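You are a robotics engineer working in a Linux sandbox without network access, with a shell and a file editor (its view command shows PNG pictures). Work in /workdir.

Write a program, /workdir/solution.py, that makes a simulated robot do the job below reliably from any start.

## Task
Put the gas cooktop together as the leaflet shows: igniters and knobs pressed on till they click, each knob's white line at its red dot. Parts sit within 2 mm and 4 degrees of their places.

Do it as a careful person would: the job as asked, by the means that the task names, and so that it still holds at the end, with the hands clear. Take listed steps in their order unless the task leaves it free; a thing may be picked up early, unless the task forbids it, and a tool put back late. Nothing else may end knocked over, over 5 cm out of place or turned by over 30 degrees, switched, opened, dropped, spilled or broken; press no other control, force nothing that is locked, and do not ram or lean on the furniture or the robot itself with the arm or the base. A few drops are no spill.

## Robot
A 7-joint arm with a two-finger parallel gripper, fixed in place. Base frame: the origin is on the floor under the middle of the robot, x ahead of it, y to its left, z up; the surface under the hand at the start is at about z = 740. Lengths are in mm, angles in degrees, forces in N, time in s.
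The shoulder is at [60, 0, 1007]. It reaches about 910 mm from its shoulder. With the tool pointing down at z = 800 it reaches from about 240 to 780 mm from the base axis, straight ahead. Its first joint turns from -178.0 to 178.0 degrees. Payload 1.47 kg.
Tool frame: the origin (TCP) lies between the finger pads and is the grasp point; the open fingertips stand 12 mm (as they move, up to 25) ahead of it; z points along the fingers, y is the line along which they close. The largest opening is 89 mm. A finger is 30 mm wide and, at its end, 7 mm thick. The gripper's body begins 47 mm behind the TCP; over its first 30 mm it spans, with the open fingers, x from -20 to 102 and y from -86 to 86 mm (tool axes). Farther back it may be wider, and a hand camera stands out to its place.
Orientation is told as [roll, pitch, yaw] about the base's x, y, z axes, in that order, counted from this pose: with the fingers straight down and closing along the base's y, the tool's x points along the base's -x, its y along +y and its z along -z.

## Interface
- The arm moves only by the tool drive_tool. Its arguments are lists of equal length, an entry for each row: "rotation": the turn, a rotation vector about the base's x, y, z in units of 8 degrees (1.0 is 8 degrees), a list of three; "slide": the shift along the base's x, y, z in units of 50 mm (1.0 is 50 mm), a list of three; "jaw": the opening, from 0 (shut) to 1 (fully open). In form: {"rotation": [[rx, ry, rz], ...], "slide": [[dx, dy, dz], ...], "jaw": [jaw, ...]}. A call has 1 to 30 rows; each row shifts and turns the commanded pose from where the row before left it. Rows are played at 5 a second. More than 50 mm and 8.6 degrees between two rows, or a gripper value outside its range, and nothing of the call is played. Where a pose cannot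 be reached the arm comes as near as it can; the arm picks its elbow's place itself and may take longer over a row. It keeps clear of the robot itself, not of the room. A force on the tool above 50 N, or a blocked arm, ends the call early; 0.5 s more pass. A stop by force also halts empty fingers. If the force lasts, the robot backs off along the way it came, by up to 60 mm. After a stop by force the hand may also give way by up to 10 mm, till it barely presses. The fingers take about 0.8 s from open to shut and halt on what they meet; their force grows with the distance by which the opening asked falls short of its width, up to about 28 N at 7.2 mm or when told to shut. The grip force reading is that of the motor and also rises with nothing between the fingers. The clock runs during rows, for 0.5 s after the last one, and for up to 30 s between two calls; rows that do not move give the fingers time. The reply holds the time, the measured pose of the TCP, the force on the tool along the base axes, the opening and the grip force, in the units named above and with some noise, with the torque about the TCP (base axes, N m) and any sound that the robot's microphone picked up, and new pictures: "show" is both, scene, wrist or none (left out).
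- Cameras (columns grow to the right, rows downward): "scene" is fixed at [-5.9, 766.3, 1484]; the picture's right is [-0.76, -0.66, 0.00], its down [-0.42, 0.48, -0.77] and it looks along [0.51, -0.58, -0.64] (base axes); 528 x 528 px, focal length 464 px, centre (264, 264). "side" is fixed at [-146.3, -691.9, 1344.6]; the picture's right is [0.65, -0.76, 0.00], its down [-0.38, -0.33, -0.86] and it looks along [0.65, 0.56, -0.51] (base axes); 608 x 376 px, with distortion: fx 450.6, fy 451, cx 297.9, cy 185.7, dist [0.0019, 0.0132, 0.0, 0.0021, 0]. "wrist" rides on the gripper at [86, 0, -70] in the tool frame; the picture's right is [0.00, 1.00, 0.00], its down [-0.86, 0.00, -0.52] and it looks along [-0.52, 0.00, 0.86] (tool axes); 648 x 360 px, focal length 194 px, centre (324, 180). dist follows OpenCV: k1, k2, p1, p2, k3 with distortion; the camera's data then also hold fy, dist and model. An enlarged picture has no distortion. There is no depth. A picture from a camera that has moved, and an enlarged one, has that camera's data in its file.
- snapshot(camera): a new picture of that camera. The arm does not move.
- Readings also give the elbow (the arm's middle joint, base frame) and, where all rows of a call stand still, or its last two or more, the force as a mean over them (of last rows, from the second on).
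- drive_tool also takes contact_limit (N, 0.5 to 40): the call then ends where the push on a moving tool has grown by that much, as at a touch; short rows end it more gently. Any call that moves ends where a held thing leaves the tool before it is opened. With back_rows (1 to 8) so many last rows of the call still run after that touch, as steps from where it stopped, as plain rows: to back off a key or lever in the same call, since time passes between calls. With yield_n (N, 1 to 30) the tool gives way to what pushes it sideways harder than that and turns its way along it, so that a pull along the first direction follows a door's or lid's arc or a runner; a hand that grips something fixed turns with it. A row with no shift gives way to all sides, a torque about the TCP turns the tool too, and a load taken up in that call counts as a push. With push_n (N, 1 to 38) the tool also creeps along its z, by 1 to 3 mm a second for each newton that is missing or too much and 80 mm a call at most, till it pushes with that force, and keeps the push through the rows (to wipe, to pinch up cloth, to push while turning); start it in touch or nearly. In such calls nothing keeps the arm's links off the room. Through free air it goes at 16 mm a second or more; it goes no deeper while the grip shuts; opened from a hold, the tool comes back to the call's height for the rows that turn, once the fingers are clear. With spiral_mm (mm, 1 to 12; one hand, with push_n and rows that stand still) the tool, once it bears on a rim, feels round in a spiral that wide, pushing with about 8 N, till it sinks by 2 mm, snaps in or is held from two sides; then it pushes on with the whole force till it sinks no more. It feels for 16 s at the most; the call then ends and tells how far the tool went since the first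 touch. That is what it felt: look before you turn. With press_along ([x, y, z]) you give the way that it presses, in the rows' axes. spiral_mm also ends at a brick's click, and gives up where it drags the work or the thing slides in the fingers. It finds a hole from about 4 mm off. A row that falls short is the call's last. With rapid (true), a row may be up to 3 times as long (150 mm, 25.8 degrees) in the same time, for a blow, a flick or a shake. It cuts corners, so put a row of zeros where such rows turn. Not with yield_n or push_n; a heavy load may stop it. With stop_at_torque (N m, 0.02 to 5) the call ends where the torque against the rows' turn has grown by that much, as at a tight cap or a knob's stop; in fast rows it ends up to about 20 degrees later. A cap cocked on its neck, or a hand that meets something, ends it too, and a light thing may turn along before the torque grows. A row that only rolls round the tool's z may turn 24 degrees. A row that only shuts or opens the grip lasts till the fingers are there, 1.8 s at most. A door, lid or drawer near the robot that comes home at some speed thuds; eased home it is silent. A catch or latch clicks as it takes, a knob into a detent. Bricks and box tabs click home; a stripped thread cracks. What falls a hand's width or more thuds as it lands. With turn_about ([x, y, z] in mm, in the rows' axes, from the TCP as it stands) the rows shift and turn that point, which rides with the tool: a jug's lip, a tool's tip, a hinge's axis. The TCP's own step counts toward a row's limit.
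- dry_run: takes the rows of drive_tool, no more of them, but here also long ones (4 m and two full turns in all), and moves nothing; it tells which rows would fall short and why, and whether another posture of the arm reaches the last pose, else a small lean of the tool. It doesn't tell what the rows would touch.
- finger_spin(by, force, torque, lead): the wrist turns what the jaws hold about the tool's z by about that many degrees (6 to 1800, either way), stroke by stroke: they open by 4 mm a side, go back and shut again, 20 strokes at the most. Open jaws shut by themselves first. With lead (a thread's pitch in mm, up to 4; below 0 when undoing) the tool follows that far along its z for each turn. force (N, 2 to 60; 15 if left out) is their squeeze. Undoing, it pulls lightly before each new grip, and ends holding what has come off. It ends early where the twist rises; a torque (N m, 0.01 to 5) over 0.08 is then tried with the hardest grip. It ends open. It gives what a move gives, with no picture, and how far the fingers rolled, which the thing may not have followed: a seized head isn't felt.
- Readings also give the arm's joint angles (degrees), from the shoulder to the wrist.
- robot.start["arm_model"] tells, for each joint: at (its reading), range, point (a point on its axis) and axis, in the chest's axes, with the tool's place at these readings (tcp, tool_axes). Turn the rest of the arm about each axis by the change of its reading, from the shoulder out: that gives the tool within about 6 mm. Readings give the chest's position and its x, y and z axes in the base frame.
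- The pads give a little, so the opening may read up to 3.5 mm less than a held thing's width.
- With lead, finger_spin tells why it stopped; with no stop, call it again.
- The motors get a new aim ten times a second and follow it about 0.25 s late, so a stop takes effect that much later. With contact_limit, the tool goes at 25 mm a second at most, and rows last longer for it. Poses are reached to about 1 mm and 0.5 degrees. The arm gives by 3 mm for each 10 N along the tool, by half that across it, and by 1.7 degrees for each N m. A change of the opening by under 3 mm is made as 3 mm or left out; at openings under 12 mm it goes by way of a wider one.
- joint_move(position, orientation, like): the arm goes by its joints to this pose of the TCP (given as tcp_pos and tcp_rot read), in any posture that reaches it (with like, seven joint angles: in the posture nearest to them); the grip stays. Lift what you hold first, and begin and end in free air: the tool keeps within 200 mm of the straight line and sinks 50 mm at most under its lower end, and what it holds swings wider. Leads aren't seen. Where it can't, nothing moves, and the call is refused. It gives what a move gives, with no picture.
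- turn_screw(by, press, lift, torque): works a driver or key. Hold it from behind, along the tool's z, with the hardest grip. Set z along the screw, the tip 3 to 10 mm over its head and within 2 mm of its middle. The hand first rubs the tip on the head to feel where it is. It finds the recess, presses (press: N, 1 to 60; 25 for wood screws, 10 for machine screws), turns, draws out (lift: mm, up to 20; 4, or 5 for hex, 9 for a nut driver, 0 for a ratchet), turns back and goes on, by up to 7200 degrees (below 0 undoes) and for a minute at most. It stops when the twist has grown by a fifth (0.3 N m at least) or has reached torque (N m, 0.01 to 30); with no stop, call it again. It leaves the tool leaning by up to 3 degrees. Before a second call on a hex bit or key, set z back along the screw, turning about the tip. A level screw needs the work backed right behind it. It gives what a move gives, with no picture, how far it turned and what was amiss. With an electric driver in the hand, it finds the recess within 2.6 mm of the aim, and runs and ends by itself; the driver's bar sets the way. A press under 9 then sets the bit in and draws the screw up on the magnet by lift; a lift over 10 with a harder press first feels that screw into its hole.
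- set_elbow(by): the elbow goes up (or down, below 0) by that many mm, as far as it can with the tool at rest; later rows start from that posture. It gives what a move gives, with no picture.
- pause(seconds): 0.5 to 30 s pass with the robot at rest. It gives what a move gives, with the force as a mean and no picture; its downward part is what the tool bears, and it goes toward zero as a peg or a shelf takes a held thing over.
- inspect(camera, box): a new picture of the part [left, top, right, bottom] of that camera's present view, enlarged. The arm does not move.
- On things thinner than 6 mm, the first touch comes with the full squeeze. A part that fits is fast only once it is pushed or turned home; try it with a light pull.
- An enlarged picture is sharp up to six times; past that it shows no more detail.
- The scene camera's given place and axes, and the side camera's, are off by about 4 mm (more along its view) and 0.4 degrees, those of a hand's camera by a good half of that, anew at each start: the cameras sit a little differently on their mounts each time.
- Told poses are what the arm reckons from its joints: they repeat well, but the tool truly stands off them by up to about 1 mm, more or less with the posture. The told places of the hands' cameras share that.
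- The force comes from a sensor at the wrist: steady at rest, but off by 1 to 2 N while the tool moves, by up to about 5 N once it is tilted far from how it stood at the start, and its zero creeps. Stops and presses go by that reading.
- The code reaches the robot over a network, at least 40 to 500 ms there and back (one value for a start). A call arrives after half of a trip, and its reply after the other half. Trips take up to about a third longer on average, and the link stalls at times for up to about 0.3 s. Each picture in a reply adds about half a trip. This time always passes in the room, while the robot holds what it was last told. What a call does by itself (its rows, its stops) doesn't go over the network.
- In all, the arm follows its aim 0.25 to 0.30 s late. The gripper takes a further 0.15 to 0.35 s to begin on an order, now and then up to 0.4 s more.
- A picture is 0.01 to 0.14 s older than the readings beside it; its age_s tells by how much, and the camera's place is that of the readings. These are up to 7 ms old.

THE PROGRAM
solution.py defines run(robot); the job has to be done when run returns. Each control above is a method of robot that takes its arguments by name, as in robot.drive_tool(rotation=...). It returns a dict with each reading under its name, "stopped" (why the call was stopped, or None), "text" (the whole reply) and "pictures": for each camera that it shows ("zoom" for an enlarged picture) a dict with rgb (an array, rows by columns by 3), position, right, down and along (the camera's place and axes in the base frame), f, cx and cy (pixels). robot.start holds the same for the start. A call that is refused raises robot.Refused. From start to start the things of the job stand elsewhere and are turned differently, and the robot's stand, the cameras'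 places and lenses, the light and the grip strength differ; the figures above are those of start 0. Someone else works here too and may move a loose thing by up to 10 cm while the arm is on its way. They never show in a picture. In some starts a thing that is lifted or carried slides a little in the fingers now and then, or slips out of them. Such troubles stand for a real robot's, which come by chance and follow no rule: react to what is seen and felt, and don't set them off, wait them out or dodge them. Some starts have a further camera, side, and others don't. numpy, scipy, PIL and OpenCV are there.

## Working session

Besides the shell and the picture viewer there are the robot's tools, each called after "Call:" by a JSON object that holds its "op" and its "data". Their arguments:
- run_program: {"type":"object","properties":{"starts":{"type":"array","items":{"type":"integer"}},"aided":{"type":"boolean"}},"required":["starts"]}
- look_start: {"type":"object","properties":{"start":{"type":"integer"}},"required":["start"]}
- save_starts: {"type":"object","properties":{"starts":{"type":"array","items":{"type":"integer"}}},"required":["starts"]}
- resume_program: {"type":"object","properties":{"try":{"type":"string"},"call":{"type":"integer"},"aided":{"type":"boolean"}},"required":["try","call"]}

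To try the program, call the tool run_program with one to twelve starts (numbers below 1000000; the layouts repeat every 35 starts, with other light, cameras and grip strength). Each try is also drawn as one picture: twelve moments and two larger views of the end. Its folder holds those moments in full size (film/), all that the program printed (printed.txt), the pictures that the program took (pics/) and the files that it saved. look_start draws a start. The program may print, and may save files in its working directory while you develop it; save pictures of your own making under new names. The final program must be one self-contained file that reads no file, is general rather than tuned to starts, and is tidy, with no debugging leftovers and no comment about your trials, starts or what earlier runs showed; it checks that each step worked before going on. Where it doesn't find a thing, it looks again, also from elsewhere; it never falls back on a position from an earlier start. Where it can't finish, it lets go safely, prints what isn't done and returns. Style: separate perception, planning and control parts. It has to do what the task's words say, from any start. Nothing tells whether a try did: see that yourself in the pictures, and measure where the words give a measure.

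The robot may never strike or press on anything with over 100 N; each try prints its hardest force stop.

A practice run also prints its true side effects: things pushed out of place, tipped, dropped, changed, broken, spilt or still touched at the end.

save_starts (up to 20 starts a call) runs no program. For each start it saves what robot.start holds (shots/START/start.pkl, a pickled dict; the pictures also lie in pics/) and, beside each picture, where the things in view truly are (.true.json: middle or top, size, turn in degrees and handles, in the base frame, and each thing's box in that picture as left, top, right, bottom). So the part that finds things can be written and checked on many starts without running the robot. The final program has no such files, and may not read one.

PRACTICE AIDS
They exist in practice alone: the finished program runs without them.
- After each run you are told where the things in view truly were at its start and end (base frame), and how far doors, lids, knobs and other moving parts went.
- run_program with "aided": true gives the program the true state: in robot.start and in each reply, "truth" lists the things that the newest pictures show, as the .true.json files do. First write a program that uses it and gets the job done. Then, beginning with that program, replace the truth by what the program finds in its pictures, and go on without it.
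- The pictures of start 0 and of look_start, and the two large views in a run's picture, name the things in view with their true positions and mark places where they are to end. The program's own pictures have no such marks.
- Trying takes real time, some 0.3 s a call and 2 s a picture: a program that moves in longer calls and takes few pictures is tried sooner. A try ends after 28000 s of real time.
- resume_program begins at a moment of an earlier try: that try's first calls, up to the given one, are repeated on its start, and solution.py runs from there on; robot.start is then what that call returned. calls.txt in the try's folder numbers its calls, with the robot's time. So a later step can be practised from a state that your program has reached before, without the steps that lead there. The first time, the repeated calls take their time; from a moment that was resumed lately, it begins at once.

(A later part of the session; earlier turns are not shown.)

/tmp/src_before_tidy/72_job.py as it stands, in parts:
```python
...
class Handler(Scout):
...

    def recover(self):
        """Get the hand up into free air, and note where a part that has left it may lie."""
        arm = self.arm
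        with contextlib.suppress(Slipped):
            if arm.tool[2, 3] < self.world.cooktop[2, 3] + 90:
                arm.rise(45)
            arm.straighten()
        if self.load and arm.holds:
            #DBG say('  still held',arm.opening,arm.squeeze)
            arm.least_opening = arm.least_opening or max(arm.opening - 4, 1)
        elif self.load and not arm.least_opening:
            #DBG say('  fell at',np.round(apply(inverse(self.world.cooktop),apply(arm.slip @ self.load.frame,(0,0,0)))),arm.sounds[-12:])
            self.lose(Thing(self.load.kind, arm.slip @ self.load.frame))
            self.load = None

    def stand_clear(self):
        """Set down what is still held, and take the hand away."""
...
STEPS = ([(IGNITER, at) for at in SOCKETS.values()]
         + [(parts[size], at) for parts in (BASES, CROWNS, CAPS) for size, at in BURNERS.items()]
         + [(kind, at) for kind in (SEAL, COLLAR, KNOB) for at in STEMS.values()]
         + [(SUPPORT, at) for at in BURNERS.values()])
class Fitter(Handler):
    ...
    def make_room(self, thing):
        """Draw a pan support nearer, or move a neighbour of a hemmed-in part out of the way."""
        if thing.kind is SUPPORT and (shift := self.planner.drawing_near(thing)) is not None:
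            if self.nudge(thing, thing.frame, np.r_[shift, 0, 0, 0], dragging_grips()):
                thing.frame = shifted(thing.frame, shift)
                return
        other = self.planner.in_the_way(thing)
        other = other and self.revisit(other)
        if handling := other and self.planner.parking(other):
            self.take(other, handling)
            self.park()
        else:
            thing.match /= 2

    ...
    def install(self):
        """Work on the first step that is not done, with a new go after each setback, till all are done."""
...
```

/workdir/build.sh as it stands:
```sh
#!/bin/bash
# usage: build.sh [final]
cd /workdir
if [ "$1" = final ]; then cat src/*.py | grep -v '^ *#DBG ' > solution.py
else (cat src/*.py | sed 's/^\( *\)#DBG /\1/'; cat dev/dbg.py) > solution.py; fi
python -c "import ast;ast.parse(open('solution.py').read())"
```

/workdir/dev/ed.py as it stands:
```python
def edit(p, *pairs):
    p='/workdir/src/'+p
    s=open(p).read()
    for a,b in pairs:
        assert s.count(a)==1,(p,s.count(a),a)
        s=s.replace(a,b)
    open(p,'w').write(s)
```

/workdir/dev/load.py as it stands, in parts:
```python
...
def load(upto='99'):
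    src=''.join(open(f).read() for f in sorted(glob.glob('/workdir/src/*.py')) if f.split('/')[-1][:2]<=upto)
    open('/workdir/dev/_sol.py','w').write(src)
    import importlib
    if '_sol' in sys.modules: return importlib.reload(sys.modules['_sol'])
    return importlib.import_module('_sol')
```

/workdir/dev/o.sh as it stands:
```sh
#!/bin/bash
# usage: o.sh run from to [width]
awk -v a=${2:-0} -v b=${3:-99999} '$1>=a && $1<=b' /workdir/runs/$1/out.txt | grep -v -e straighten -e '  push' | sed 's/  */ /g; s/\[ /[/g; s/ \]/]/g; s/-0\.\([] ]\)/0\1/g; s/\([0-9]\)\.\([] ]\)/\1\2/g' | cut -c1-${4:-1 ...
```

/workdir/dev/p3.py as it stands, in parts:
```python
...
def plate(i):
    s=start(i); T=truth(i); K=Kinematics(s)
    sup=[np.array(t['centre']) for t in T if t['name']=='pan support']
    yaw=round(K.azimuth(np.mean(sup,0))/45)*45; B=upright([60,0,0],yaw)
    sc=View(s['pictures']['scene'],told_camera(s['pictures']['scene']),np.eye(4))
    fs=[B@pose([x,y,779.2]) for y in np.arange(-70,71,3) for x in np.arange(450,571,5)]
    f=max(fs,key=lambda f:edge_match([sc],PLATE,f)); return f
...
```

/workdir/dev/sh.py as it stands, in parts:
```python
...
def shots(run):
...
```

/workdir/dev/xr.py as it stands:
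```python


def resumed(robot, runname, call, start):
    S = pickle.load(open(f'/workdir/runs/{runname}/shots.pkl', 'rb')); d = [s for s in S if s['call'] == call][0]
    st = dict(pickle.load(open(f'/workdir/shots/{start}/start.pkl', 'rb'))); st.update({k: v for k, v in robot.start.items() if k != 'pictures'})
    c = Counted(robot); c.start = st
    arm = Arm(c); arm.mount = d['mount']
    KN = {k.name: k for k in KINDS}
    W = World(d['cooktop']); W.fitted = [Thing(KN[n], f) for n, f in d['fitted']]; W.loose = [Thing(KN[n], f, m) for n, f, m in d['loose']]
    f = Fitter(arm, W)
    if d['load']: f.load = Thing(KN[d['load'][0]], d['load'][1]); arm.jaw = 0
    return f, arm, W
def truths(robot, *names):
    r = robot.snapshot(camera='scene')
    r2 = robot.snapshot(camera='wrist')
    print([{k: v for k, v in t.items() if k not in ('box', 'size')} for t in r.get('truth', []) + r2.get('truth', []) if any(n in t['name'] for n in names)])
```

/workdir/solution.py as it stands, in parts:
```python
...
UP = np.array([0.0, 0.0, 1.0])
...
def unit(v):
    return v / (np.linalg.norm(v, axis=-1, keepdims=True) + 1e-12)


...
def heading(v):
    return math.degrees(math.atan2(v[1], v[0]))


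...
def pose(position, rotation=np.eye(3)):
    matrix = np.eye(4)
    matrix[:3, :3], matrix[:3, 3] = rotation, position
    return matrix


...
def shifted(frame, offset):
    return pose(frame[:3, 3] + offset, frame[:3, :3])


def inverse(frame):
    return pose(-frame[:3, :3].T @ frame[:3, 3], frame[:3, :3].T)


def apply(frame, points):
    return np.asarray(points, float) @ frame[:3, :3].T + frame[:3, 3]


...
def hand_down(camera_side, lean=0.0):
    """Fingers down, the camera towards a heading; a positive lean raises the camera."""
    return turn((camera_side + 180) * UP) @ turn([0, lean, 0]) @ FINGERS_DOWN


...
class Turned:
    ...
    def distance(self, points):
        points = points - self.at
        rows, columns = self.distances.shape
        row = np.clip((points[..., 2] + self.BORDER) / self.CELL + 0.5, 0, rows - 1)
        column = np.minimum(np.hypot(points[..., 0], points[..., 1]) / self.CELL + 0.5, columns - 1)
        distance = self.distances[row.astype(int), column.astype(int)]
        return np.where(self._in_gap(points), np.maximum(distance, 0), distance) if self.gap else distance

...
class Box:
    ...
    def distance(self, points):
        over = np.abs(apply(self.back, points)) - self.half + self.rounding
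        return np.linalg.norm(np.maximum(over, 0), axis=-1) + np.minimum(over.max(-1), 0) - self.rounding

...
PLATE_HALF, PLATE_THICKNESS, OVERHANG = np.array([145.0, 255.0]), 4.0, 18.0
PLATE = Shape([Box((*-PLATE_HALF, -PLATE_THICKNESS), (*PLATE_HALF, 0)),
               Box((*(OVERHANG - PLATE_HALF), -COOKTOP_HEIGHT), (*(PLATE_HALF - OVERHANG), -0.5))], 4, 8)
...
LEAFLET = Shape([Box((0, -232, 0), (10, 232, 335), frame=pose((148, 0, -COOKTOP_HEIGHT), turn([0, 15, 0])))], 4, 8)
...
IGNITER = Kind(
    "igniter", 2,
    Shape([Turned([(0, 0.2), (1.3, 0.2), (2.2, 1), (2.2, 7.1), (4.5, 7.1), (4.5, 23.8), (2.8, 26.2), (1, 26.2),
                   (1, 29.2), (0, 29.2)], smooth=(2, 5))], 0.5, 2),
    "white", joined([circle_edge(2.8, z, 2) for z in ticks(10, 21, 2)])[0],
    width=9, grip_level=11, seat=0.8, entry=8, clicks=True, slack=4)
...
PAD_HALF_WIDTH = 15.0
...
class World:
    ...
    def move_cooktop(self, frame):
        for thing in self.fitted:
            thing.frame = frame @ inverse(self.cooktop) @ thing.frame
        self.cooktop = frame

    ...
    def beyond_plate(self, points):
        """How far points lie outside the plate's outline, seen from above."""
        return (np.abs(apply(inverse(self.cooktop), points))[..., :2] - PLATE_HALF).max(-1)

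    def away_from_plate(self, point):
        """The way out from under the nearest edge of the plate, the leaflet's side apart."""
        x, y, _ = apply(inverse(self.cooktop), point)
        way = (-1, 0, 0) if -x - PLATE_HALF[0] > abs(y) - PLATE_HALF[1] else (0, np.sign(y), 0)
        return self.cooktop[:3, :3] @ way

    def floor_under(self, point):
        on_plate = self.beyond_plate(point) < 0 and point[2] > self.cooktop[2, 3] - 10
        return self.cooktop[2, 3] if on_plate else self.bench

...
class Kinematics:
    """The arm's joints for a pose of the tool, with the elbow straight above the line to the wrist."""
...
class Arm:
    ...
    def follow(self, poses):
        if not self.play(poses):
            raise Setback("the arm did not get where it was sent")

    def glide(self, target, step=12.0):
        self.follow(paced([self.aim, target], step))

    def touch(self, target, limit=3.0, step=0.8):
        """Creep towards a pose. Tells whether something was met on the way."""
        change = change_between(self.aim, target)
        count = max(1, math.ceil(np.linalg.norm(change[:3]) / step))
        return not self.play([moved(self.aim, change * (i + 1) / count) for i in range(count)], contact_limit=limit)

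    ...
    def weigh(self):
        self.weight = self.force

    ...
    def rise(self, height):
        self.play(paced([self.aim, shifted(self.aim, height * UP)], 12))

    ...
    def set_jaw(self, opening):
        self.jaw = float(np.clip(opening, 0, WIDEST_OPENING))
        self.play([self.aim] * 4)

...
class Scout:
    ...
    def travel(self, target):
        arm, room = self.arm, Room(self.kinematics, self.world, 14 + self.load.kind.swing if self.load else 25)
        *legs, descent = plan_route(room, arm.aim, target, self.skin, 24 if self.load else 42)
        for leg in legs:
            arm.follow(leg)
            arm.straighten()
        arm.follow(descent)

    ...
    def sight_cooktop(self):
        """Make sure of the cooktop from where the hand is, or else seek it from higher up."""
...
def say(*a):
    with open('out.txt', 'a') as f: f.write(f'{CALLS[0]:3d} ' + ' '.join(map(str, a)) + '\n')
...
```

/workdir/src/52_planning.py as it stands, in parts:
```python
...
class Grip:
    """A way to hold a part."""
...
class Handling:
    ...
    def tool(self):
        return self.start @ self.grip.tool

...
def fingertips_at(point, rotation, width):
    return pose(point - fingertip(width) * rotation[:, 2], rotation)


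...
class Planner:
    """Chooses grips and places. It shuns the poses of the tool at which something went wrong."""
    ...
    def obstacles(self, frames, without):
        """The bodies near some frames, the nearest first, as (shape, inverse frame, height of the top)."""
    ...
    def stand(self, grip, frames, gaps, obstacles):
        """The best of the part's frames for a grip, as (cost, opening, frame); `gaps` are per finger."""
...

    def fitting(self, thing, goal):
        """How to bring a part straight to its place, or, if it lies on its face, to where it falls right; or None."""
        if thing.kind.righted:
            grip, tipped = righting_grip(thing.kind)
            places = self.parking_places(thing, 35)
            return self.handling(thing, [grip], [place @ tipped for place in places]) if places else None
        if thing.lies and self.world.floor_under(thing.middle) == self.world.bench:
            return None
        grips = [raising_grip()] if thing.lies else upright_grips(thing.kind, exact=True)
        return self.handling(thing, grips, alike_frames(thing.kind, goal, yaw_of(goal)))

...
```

```bash
cd /workdir && ls runs/045_start36 runs/045_start36/film; python - <<'E'
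import json
d=json.load(open('/workdir/shots/1/pics/000_scene.true.json'))
print(type(d), list(d.keys()) if isinstance(d,dict) else len(d))
ts=d if isinstance(d,list) else [v for v in d.values() if isinstance(v,list)][0]
for t in ts: print({k:v for k,v in t.items() if k!='box'})
E
sed -n 1,62p src/46_parts.py
```

```text
runs/045_start36:
calls.txt
film
film.png
out.txt
pics
printed.txt
shots.pkl
solution.py

runs/045_start36/film:
00_0s.png
01_19s.png
02_36s.png
03_54s.png
04_71s.png
05_111s.png
06_141s.png
07_169s.png
08_198s.png
09_246s.png
10_290s.png
11_336s.png
<class 'dict'> ['time_s', 'things']
{'name': 'large burner base', 'centre': [586.0, -36.0, 749.0], 'size': [100.0, 100.0, 18.0], 'yaw': 130.0, 'tilt': 0, 'foot_top_z': [740.0, 758.0]}
{'name': 'large burner crown', 'centre': [780.0, -28.0, 749.0], 'size': [60.0, 60.0, 17.0], 'yaw': -81.0, 'tilt': 0, 'foot_top_z': [740.0, 757.0]}
{'name': 'large burner cap', 'centre': [687.0, 33.0, 747.0], 'size': [62.0, 62.0, 14.0], 'yaw': 116.0, 'tilt': 0, 'foot_top_z': [740.0, 754.0]}
{'name': 'pan support', 'centre': [839.0, -224.0, 766.0], 'size': [163.0, 163.0, 52.0], 'yaw': 86.0, 'tilt': 0, 'foot_top_z': [740.0, 792.0]}
{'name': 'knob seal', 'centre': [208.0, -314.0, 744.0], 'size': [24.0, 24.0, 9.0], 'yaw': 114.0, 'tilt': 0, 'foot_top_z': [740.0, 749.0]}
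{'name': 'knob collar', 'centre': [32.0, -670.0, 745.0], 'size': [50.0, 50.0, 9.0], 'yaw': -132.0, 'tilt': 0, 'foot_top_z': [740.0, 749.0]}
{'name': 'small burner base', 'centre': [130.0, -606.0, 749.0], 'size': [88.0, 88.0, 18.0], 'yaw': -155.0, 'tilt': 0, 'foot_top_z': [740.0, 758.0]}
{'name': 'small burner crown', 'centre': [-65.0, -541.0, 749.0], 'size': [48.0, 48.0, 17.0], 'yaw': 163.0, 'tilt': 0, 'foot_top_z': [740.0, 757.0]}
{'name': 'small burner cap', 'centre': [64.0, -503.0, 747.0], 'size': [50.0, 50.0, 14.0], 'yaw': 72.0, 'tilt': 0, 'foot_top_z': [740.0, 754.0]}
{'name': 'pan support', 'centre': [293.0, -787.0, 766.0], 'size': [163.0, 163.0, 52.0], 'yaw': 78.0, 'tilt': 0, 'foot_top_z': [740.0, 792.0]}
{'name': 'knob seal', 'centre': [104.0, -447.0, 744.0], 'size': [24.0, 24.0, 9.0], 'yaw': 69.0, 'tilt': 0, 'foot_top_z': [740.0, 749.0]}
{'name': 'knob collar', 'centre': [154.0, -362.0, 745.0], 'size': [50.0, 50.0, 9.0], 'yaw': 69.0, 'tilt': 0, 'foot_top_z': [740.0, 749.0]}
{'name': 'igniter', 'centre': [359.0, -202.0, 744.0], 'size': [9.0, 9.0, 29.0], 'yaw': -146.0, 'tilt': 90, 'foot_top_z': [740.0, 749.0]}
{'name': 'burner knob', 'centre': [470.0, -77.0, 753.0], 'size': [38.0, 38.0, 27.0], 'yaw': -48.0, 'tilt': 0, 'foot_top_z': [740.0, 767.0]}
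{'name': 'igniter', 'centre': [237.0, -280.0, 744.0], 'size': [9.0, 9.0, 29.0], 'yaw': -90.0, 'tilt': 90, 'foot_top_z': [740.0, 749.0]}
{'name': 'burner knob', 'centre': [410.0, -105.0, 753.0], 'size': [38.0, 38.0, 27.0], 'yaw': 158.0, 'tilt': 0, 'foot_top_z': [740.0, 767.0]}
# ----------------------------------------------------------------------------
# Perception: the parts
# ----------------------------------------------------------------------------

@dataclass(eq=False)
class Thing:
    """A thing of a kind in a frame; `match` tells how well the pictures bore that out."""

    kind: Kind
    frame: np.ndarray
    match: float = 1.0

    @property
    def body(self):
        return self.kind.shape, self.frame

    @property
    def middle(self):
        return apply(self.frame, self.kind.shape.middle)

    @property
    def lies(self):
        """Whether it is an igniter on its side."""
        return self.kind is IGNITER and is_lying(self.frame)

    @property
    def stands(self):
        """Whether it is an igniter on its plug."""
        return self.kind is IGNITER and lean_of(self.frame) < 45

    @property
    def evidence(self):
        """The length of its edges that was confirmed, less that which was not."""
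        shape = self.kind.shape
        return len(shape.edges(shape.middle + [100, 50, 400])[0]) * shape.step * (self.match - 0.45)

    @property
    def believable(self):
        if self.kind is IGNITER:
            return self.match > (0.66 if self.lies else 0.58)
        return self.match > (0.54 if self.kind.part in (HOLDER, *CAPS.values()) else 0.62)

    def gap_to(self, other):
        """About how much free room there is between two things, seen from above."""
        return flat_distance(self.middle, other.middle) - self.kind.shape.radius - other.kind.shape.radius

    def is_same(self, other):
        return self.kind is other.kind and np.linalg.norm(self.middle - other.middle) < 7

    def overlaps(self, other):
        if np.linalg.norm(self.middle - other.middle) > self.kind.shape.radius + other.kind.shape.radius:
            return False
        if self.is_same(other):
            return True
        small, large = sorted((self, other), key=lambda thing: thing.kind.shape.radius)
        if large.kind is HOLDER and small.stands:
            return False
        if large.kind.rings and abs(small.middle[2] - large.middle[2]) < 15:
            if flat_distance(small.middle, large.middle) < large.kind.rings[0][0]:
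                return True
        skin = apply(inverse(large.frame) @ small.frame, small.kind.shape.skin)
        return (large.kind.shape.distance(skin, 2.0) < -0.5).mean() > 0.12
```

```bash
cd /workdir && python - <<'E'
import sys; sys.path.insert(0,'dev')
from ed import edit
edit('52_planning.py',
('''    def fitting(self, thing, goal):
''','''    def uncovering(self, thing):
        """Where the shut fingers stand, and how far they shove the cooktop, to bring a thing out from under its edge.

        The shove ends short of the leaflet. Gives None if the thing is not there, or if there is no room.
        """
        world, out = self.world, self.world.away_from_plate(thing.middle)
        if world.floor_under(thing.middle) > world.bench or world.beyond_plate(thing.middle) > 0:
            return None
        skin = apply(world.cooktop, PLATE.skin)
        gaps = [LEAFLET.distance(apply(inverse(world.leaflet), skin - length * out), 3.0).min() for length in range(16)]
        length = sum(gap > 1 for gap in gaps) - 1
        beside = np.abs(out @ world.cooktop[:3, :2]) @ PLATE_HALF + PAD_HALF_WIDTH + 6
        for aside in (0, 20, -20, 40, -40) if length > 3 else ():
            point = world.cooktop[:3, 3] + beside * out + aside * np.cross(UP, out) - 11 * UP
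            tools = [fingertips_at(point, hand_down(heading(out) + side), 0) for side in (0, 180)]
            if (tool := self.stand(Grip(np.eye(4), 0), tools, (3,), self.obstacles(tools, None))[2]) is not None:
                return tool, -length * out
        return None

    def fitting(self, thing, goal):
'''))
edit('72_job.py',
('''    def recover(self):
''','''    def shove_cooktop(self, tool, shift):
        """Slide the cooktop a little over the bench, with the shut fingers against the edge of its plate."""
        arm, world, way = self.arm, self.world, unit(shift)
        arm.jaw = 0.0
        self.travel(shifted(tool, 55 * UP))
        arm.set_jaw(0)
        if not arm.touch(tool, 3, 2) and arm.touch(shifted(arm.aim, 12 * way)):
            start = arm.tool[:3, 3]
            for _ in range(3):
                left = (start + shift - arm.tool[:3, 3]) @ way
                #DBG say('  shove',round(left,1),arm.force)
                if left < 1 or arm.touch(shifted(arm.aim, left * way), 35):
                    break
            #DBG say('  shoved',np.round(arm.tool[:3,3]-start,1),arm.force)
            world.move_cooktop(shifted(world.cooktop, way * ((arm.tool[:3, 3] - start) @ way)))
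            arm.glide(pose(arm.tool[:3, 3] - 5 * way, tool[:3, :3]), 4)
        arm.rise(55)
        self.sight_cooktop()

    def recover(self):
'''),
('''        """Draw a pan support nearer, or move a neighbour of a hemmed-in part out of the way."""
''','''        """Shove the cooktop off a part, draw a pan support nearer, or move a neighbour out of the way."""
        if shove := self.planner.uncovering(thing):
            self.shove_cooktop(*shove)
            return
'''))
E
cat > dev/x8.py <<'E'


def run(robot):
    f, arm, W = resumed(robot, '045_start36', 156, 1)
    STEPS[:] = [s for s in STEPS if s[0] is IGNITER]
    f.install()
    f.stand_clear()
E
./build.sh; cat dev/xr.py dev/x8.py >> solution.py; grep -n "^15[3-7] " runs/045_start36/calls.txt; cd dev; OMP_NUM_THREADS=1 python - <<'E'
from sh import *
S.say=lambda *a:None
sh_=shots('045_start36'); print(sorted(sh_))
d=sh_[156]; W=world(d); K=Kinematics(pickle.load(open('/workdir/shots/1/start.pkl','rb'))); P=Planner(K,W)
t=[t for t in W.loose if t.kind is IGNITER]; print([np.round(apply(inverse(W.cooktop),x.middle),1) for x in t])
u=P.uncovering(t[0]); print(u and (np.round(inverse(W.cooktop)@u[0],1), u[1], np.linalg.norm(u[1])))
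E
```

```text
153:153 320.0 s inspect
154:154 323.6 s inspect
155:155 327.3 s inspect
156:156 333.5 s drive_tool
157:157 336.0 s drive_tool
[3, 6, 9, 18, 21, 24, 27, 33, 36, 39, 45, 48, 51, 54, 61, 65, 77, 78, 81, 90, 91, 101, 105, 109, 113, 117, 121, 130, 134, 138, 149, 155, 156, 157, 158, 159, 160, 161, 162]
[array([-136.8,  139.2,  -33.8])]
(array([[   1.,   -0.,    0., -166.],
       [  -0.,   -1.,    0.,    0.],
       [   0.,    0.,   -1.,   14.],
       [   0.,    0.,    0.,    1.]]), array([ 7.82, -7.74, -0.  ]), np.float64(11.000000000000004))
```

Call:
{"op": "resume_program", "data": {"try": "045_start36", "call": 150}}

```text
start 36: the program ran to its end; ended at 517 s after 103 calls; force stops 1, the hardest at 50 N; side effects: none; picture: runs/046_start36/film.png
truly, at the start (base frame, mm): large burner base middle [586.0, -36.0, 749.0], turned 130.0 degrees; large burner crown middle [780.0, -28.0, 749.0], turned -81.0 degrees; large burner cap middle [687.0, 33.0, 747.0], turned 116.0 degrees; pan support middle [839.0, -224.0, 766.0], turned 86.0 degrees; knob seal middle [208.0, -314.0, 744.0], turned 114.0 degrees; knob collar middle [32.0, -670.0, 745.0], turned -132.0 degrees; small burner base middle [130.0, -606.0, 749.0], turned -155.0 degrees; small burner crown middle [-65.0, -541.0, 749.0], turned 163.0 degrees; small burner cap middle [64.0, -503.0, 747.0], turned 72.0 degrees; pan support middle [293.0, -787.0, 766.0], turned 78.0 degrees; knob seal middle [104.0, -447.0, 744.0], turned 69.0 degrees; knob collar middle [154.0, -362.0, 745.0], turned 69.0 degrees; igniter middle [359.0, -202.0, 744.0], turned -146.0 degrees; burner knob middle [470.0, -77.0, 753.0], turned -48.0 degrees; igniter middle [237.0,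 -280.0, 744.0], turned -90.0 degrees; burner knob middle [410.0, -105.0, 753.0], turned 158.0 degrees
truly, at the end (base frame, mm): large burner base middle [586.0, -36.0, 749.0], turned 130.0 degrees; large burner crown middle [780.0, -28.0, 749.0], turned -81.0 degrees; large burner cap middle [687.0, 33.0, 747.0], turned 116.0 degrees; pan support middle [839.0, -224.0, 766.0], turned 86.0 degrees; knob seal middle [208.0, -314.0, 744.0], turned 114.0 degrees; knob collar middle [32.0, -670.0, 745.0], turned -132.0 degrees; small burner base middle [130.0, -606.0, 749.0], turned -155.0 degrees; small burner crown middle [-65.0, -541.0, 749.0], turned 163.0 degrees; small burner cap middle [64.0, -503.0, 747.0], turned 72.0 degrees; pan support middle [293.0, -787.0, 766.0], turned 78.0 degrees; knob seal middle [104.0, -447.0, 744.0], turned 69.0 degrees; knob collar middle [154.0, -362.0, 745.0], turned 69.0 degrees; igniter middle [438.0, -435.0, 795.0], turned 155.0 degrees; burner knob middle [470.0, -77.0, 753.0], turned -48.0 degrees; igniter middle [577.0, -305.0, 795.0], turned 34.0 degrees; burner knob middle [488.0, -8.0, 753.0], turned 135.0 degrees
igniter: there was no room to grip it
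igniter: it slipped out of the fingers
```

```bash
cd /workdir && dev/o.sh 046_start36 0 175 170 | head -70
```

```text
 0 extra {'2.00 times; it has an f, cx and cy of its own': ''}
 8 shove 11.0 [0.6 0.1 -0.7]
 9 shove 7.6 [-10.3 11.2 5.9]
 10 shove -2.7 [-6.8 6.4 1]
 10 shoved [9.2 -10.2 -1.9] [-6.8 6.4 1]
 14 cooktop 0.88 618 [-0.8 0 1 -0.1]
 14 SETBACK igniter there was no room to grip it
 21 take igniter [-149 139 -36] m 0.90 cost 21.7 open 37 w 29 at [23 -12 13] lean 8 roll -20 4
 29 down True [0.3 -1.1 0.5]
 30 shut 23.6 28.3
 31 STOP stopped in row 4: the force on the tool passed its limit at 50 N (the readings are from after the stop); the commanded pose is now the measured one
 31 SETBACK igniter it slipped out of the fingers
 32 fell at [-160 123 -35] 
 38 cooktop 0.91 851 [0 0.3 0.9 0]
 38 stray [([-145.0, 146.0, -34.0], 88, 0.82, True), ([-157.0, 138.0, -37.0], 90, 0.13, True), ([-241.0, 317.0, -36.0], 90, 0.0, False)]
 38 lead igniter [-157 137 -41] 250 (array([-144.7, 145.7, -36.6]), 90, 0.78)
 51 cooktop 0.86 1375 [0.6 -0.4 -1.9 0]
 51 stray [([-145.0, 146.0, -35.0], 88, 0.85, True), ([-145.0, 146.0, -35.0], 88, 0.84, True), ([-145.0, 146.0, -35.0], 88, 0.84, True)]
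 51 lead igniter [-146 146 -35] 230 (array([-145.4, 146 , -34.7]), 90, 0.84)
 51 take igniter [-145 146 -35] m 0.84 cost 25.4 open 26 w 21 at [23 -10 3] lean 8 roll -21 43
 58 down True [0.5 0.1 1.1]
 59 shut 8.7 27.9
 64 landed [0.9 -1.3 0.8]
 68 cooktop 0.89 1264 [-0.5 0.1 1.1 0.1]
 69 parked 0.86 [1.7 2.4 1.3]
 69 take igniter [-33 57 4] m 0.86 cost 2.4 open 21 w 9 at [21 0 34] lean 60 roll -99 -54
 80 again 0.9 [-0.8 -0.4 -0.1]
 83 down True [0.2 -0.4 -0.1]
 84 shut 8.7 27.6
 84 troubled route 1.0
 91 held 0.72 [0.1 0.3 0 0 0 0.5]
 92 cooktop 0.78 1425 [0 0.1 -0.2 -0.1]
 94 put True [0 -0.3 1.4]
 97 extra {'heard': 'snap'}
 97 pressed -0.1 [-3 4 15] snap
102 check 0.86 [0 0.5 0]
```

View /workdir/runs/046_start36/film.png

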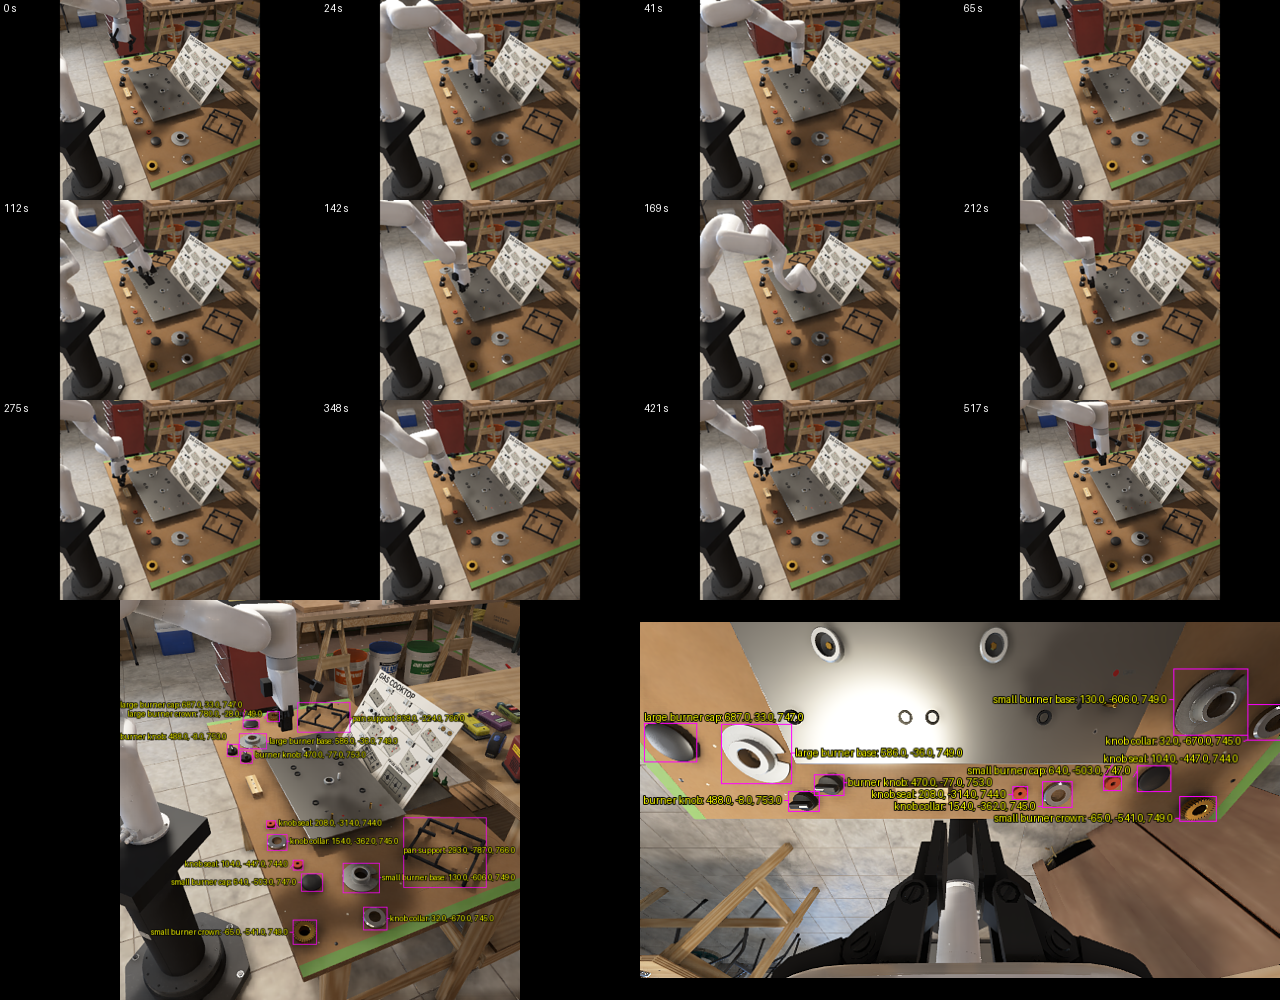

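```bash
cd /workdir && python - <<'E'
import sys; sys.path.insert(0,'dev')
from ed import edit
edit('72_job.py',
('''            start = arm.tool[:3, 3]
            for _ in range(3):
                left = (start + shift - arm.tool[:3, 3]) @ way
                #DBG say('  shove',round(left,1),arm.force)
                if left < 1 or arm.touch(shifted(arm.aim, left * way), 35):
                    break
''','''            start = arm.tool[:3, 3]
            arm.weigh()
            for _ in range(15):
                #DBG say('  shove',round((start + shift - arm.tool[:3, 3]) @ way,1),arm.push)
                if (start + shift - arm.tool[:3, 3]) @ way < 1 or -arm.push @ way > 30:
                    break
                arm.follow([shifted(arm.aim, way), shifted(arm.aim, 2 * way)])
'''))
E
./build.sh; cat dev/xr.py dev/x8.py >> solution.py; sed -n 148,185p runs/046_start36/calls.txt | tr '\n' ';'
```

```text
148 301.6 s inspect;149 305.2 s inspect;150 308.9 s inspect;151 310.5 s drive_tool;152 311.7 s pause;153 311.9 s inspect;154 318.5 s drive_tool;155 321.0 s drive_tool;156 322.6 s drive_tool;157 328.9 s drive_tool;158 331.6 s drive_tool;159 335.1 s drive_tool;160 337.9 s drive_tool;161 339.6 s drive_tool;162 341.8 s drive_tool;163 343.0 s pause;164 343.2 s snapshot;165 345.3 s drive_tool;166 347.7 s drive_tool;167 349.9 s drive_tool;168 351.1 s joint_move;169 352.3 s joint_move;170 353.6 s pause;171 353.8 s inspect;172 360.3 s drive_tool;173 361.8 s joint_move;174 363.3 s joint_move;175 364.5 s pause;176 364.7 s inspect;177 366.4 s drive_tool;178 369.9 s drive_tool;179 372.5 s drive_tool;180 374.7 s drive_tool;181 376.4 s drive_tool;182 378.4 s drive_tool;183 380.8 s drive_tool;184 382.0 s pause;185 382.2 s inspect;
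```

Call:
{"op": "resume_program", "data": {"try": "045_start36", "call": 150}}

```text
start 36: the program ran to its end; ended at 490 s after 96 calls; force stops 0; side effects: none; picture: runs/047_start36/film.png
truly, at the start (base frame, mm): large burner base middle [586.0, -36.0, 749.0], turned 130.0 degrees; large burner crown middle [780.0, -28.0, 749.0], turned -81.0 degrees; large burner cap middle [687.0, 33.0, 747.0], turned 116.0 degrees; pan support middle [839.0, -224.0, 766.0], turned 86.0 degrees; knob seal middle [208.0, -314.0, 744.0], turned 114.0 degrees; knob collar middle [32.0, -670.0, 745.0], turned -132.0 degrees; small burner base middle [130.0, -606.0, 749.0], turned -155.0 degrees; small burner crown middle [-65.0, -541.0, 749.0], turned 163.0 degrees; small burner cap middle [64.0, -503.0, 747.0], turned 72.0 degrees; pan support middle [293.0, -787.0, 766.0], turned 78.0 degrees; knob seal middle [104.0, -447.0, 744.0], turned 69.0 degrees; knob collar middle [154.0, -362.0, 745.0], turned 69.0 degrees; igniter middle [359.0, -202.0, 744.0], turned -146.0 degrees; burner knob middle [470.0, -77.0, 753.0], turned -48.0 degrees; igniter middle [237.0, -280.0, 744.0], turned -90.0 degrees; burner knob middle [410.0, -105.0, 753.0], turned 158.0 degrees
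truly, at the end (base frame, mm): large burner base middle [586.0, -36.0, 749.0], turned 130.0 degrees; large burner crown middle [780.0, -28.0, 749.0], turned -81.0 degrees; large burner cap middle [687.0, 33.0, 747.0], turned 116.0 degrees; pan support middle [839.0, -224.0, 766.0], turned 86.0 degrees; knob seal middle [208.0, -314.0, 744.0], turned 114.0 degrees; knob collar middle [32.0, -670.0, 745.0], turned -132.0 degrees; small burner base middle [130.0, -606.0, 749.0], turned -155.0 degrees; small burner crown middle [-65.0, -541.0, 749.0], turned 163.0 degrees; small burner cap middle [64.0, -503.0, 747.0], turned 72.0 degrees; pan support middle [293.0, -787.0, 766.0], turned 78.0 degrees; knob seal middle [104.0, -447.0, 744.0], turned 69.0 degrees; knob collar middle [154.0, -362.0, 745.0], turned 69.0 degrees; igniter middle [437.0, -433.0, 795.0], turned 95.0 degrees; burner knob middle [470.0, -77.0, 753.0], turned -48.0 degrees; igniter middle [575.0, -303.0, 795.0], turned 34.0 degrees; burner knob middle [488.0, -8.0, 753.0], turned 135.0 degrees
igniter: there was no room to grip it
igniter: it does not lie as it was laid
```

```bash
cd /workdir && dev/o.sh 047_start36 0 175 170 | head -70
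```

```text
 0 extra {'2.00 times; it has an f, cx and cy of its own': ''}
 8 shove 11.0 [0 0 0]
 9 shove 10.9 [-3 2.9 1.7]
 10 shove 10.9 [-6.5 6.1 4.8]
 11 shove 10.9 [-7.7 7.9 6.1]
 12 shove 10.9 [-10.8 11 8.7]
 13 shove 8.2 [-8.9 8.5 2.3]
 14 shove 8.1 [-11.8 10.7 5]
 15 shove 3.6 [-8.5 7.6 2.7]
 16 shove 3.6 [-12.2 11.1 5.6]
 17 shove -0.2 [-9.1 7.8 3.7]
 17 shoved [7.9 -8 -1.3] [-9 8.1 3.1]
 21 cooktop 0.88 618 [-0.6 0.4 0.9 -0.1]
 21 SETBACK igniter there was no room to grip it
 26 take igniter [-147 137 -36] m 0.90 cost 26.2 open 37 w 29 at [23 -14 12] lean 8 roll -20 4
 33 down True [0.3 -0.7 0.5]
 34 shut 13.7 27.7
 38 landed [-0.1 -0.6 13.4]
 42 cooktop 0.91 2268 [-0.4 -0.5 -0.2 0]
 43 parked 0.18 [4.4 0.8 -12.7]
 43 SETBACK igniter it does not lie as it was laid
 49 cooktop 0.91 4545 [0.2 0.1 0.2 0]
 49 stray [([-44.0, 54.0, 5.0], 92, 0.77, True), ([-35.0, 55.0, 17.0], 90, 0.18, False)]
 49 lead igniter [-35 53 0] 250 (array([-44.3, 53.8, 4.5]), 90, 0.77)
 49 take igniter [-44 54 4] m 0.77 cost 0.3 open 21 w 9 at [21 0 16] lean 0 roll -10 84
 52 again 0.84 [0.3 0 -0.8]
 55 down True [0.2 -0.1 0.2]
 56 shut 8.7 28.0
 60 landed [0 -0.2 0.7]
 64 cooktop 0.9 1299 [0.2 0 0.2 0.1]
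 65 parked 0.88 [1.1 -1.4 0.5]
 65 take igniter [-33 53 4] m 0.88 cost 2.4 open 21 w 9 at [21 0 34] lean 60 roll -98 -54
 74 again 0.9 [-0.8 -0.2 -0.1]
 77 down True [0.2 0.4 0]
 78 shut 8.7 27.9
 83 held 0.72 [-0.2 -0.3 0 0 0 0.8]
 84 cooktop 0.78 1424 [0 0.5 0.3 -0.1]
 86 put True [0.1 -0.2 1]
 89 extra {'heard': 'snap'}
 89 pressed -0.6 [-3 4 17] snap
 94 check 0.85 [-0.1 -0.2 0]
```

```bash
cd /workdir && ./build.sh final && python dev/lint.py solution.py; grep -n -i -E "DBG|say\(|pickle|open\(|truth|start ?[0-9]|trial" solution.py; wc -l solution.py; python -c "import ast;ast.parse(open('solution.py').read())"; awk 'length>120' solution.py | wc -l; cp solution.py dev/final_v1.py
```

```text
unused arg support_guesses kind
unused arg igniter_guesses kind
unused arg skin spacing
unused arg edges eye
unused arg edges eye
2529 solution.py
0
```

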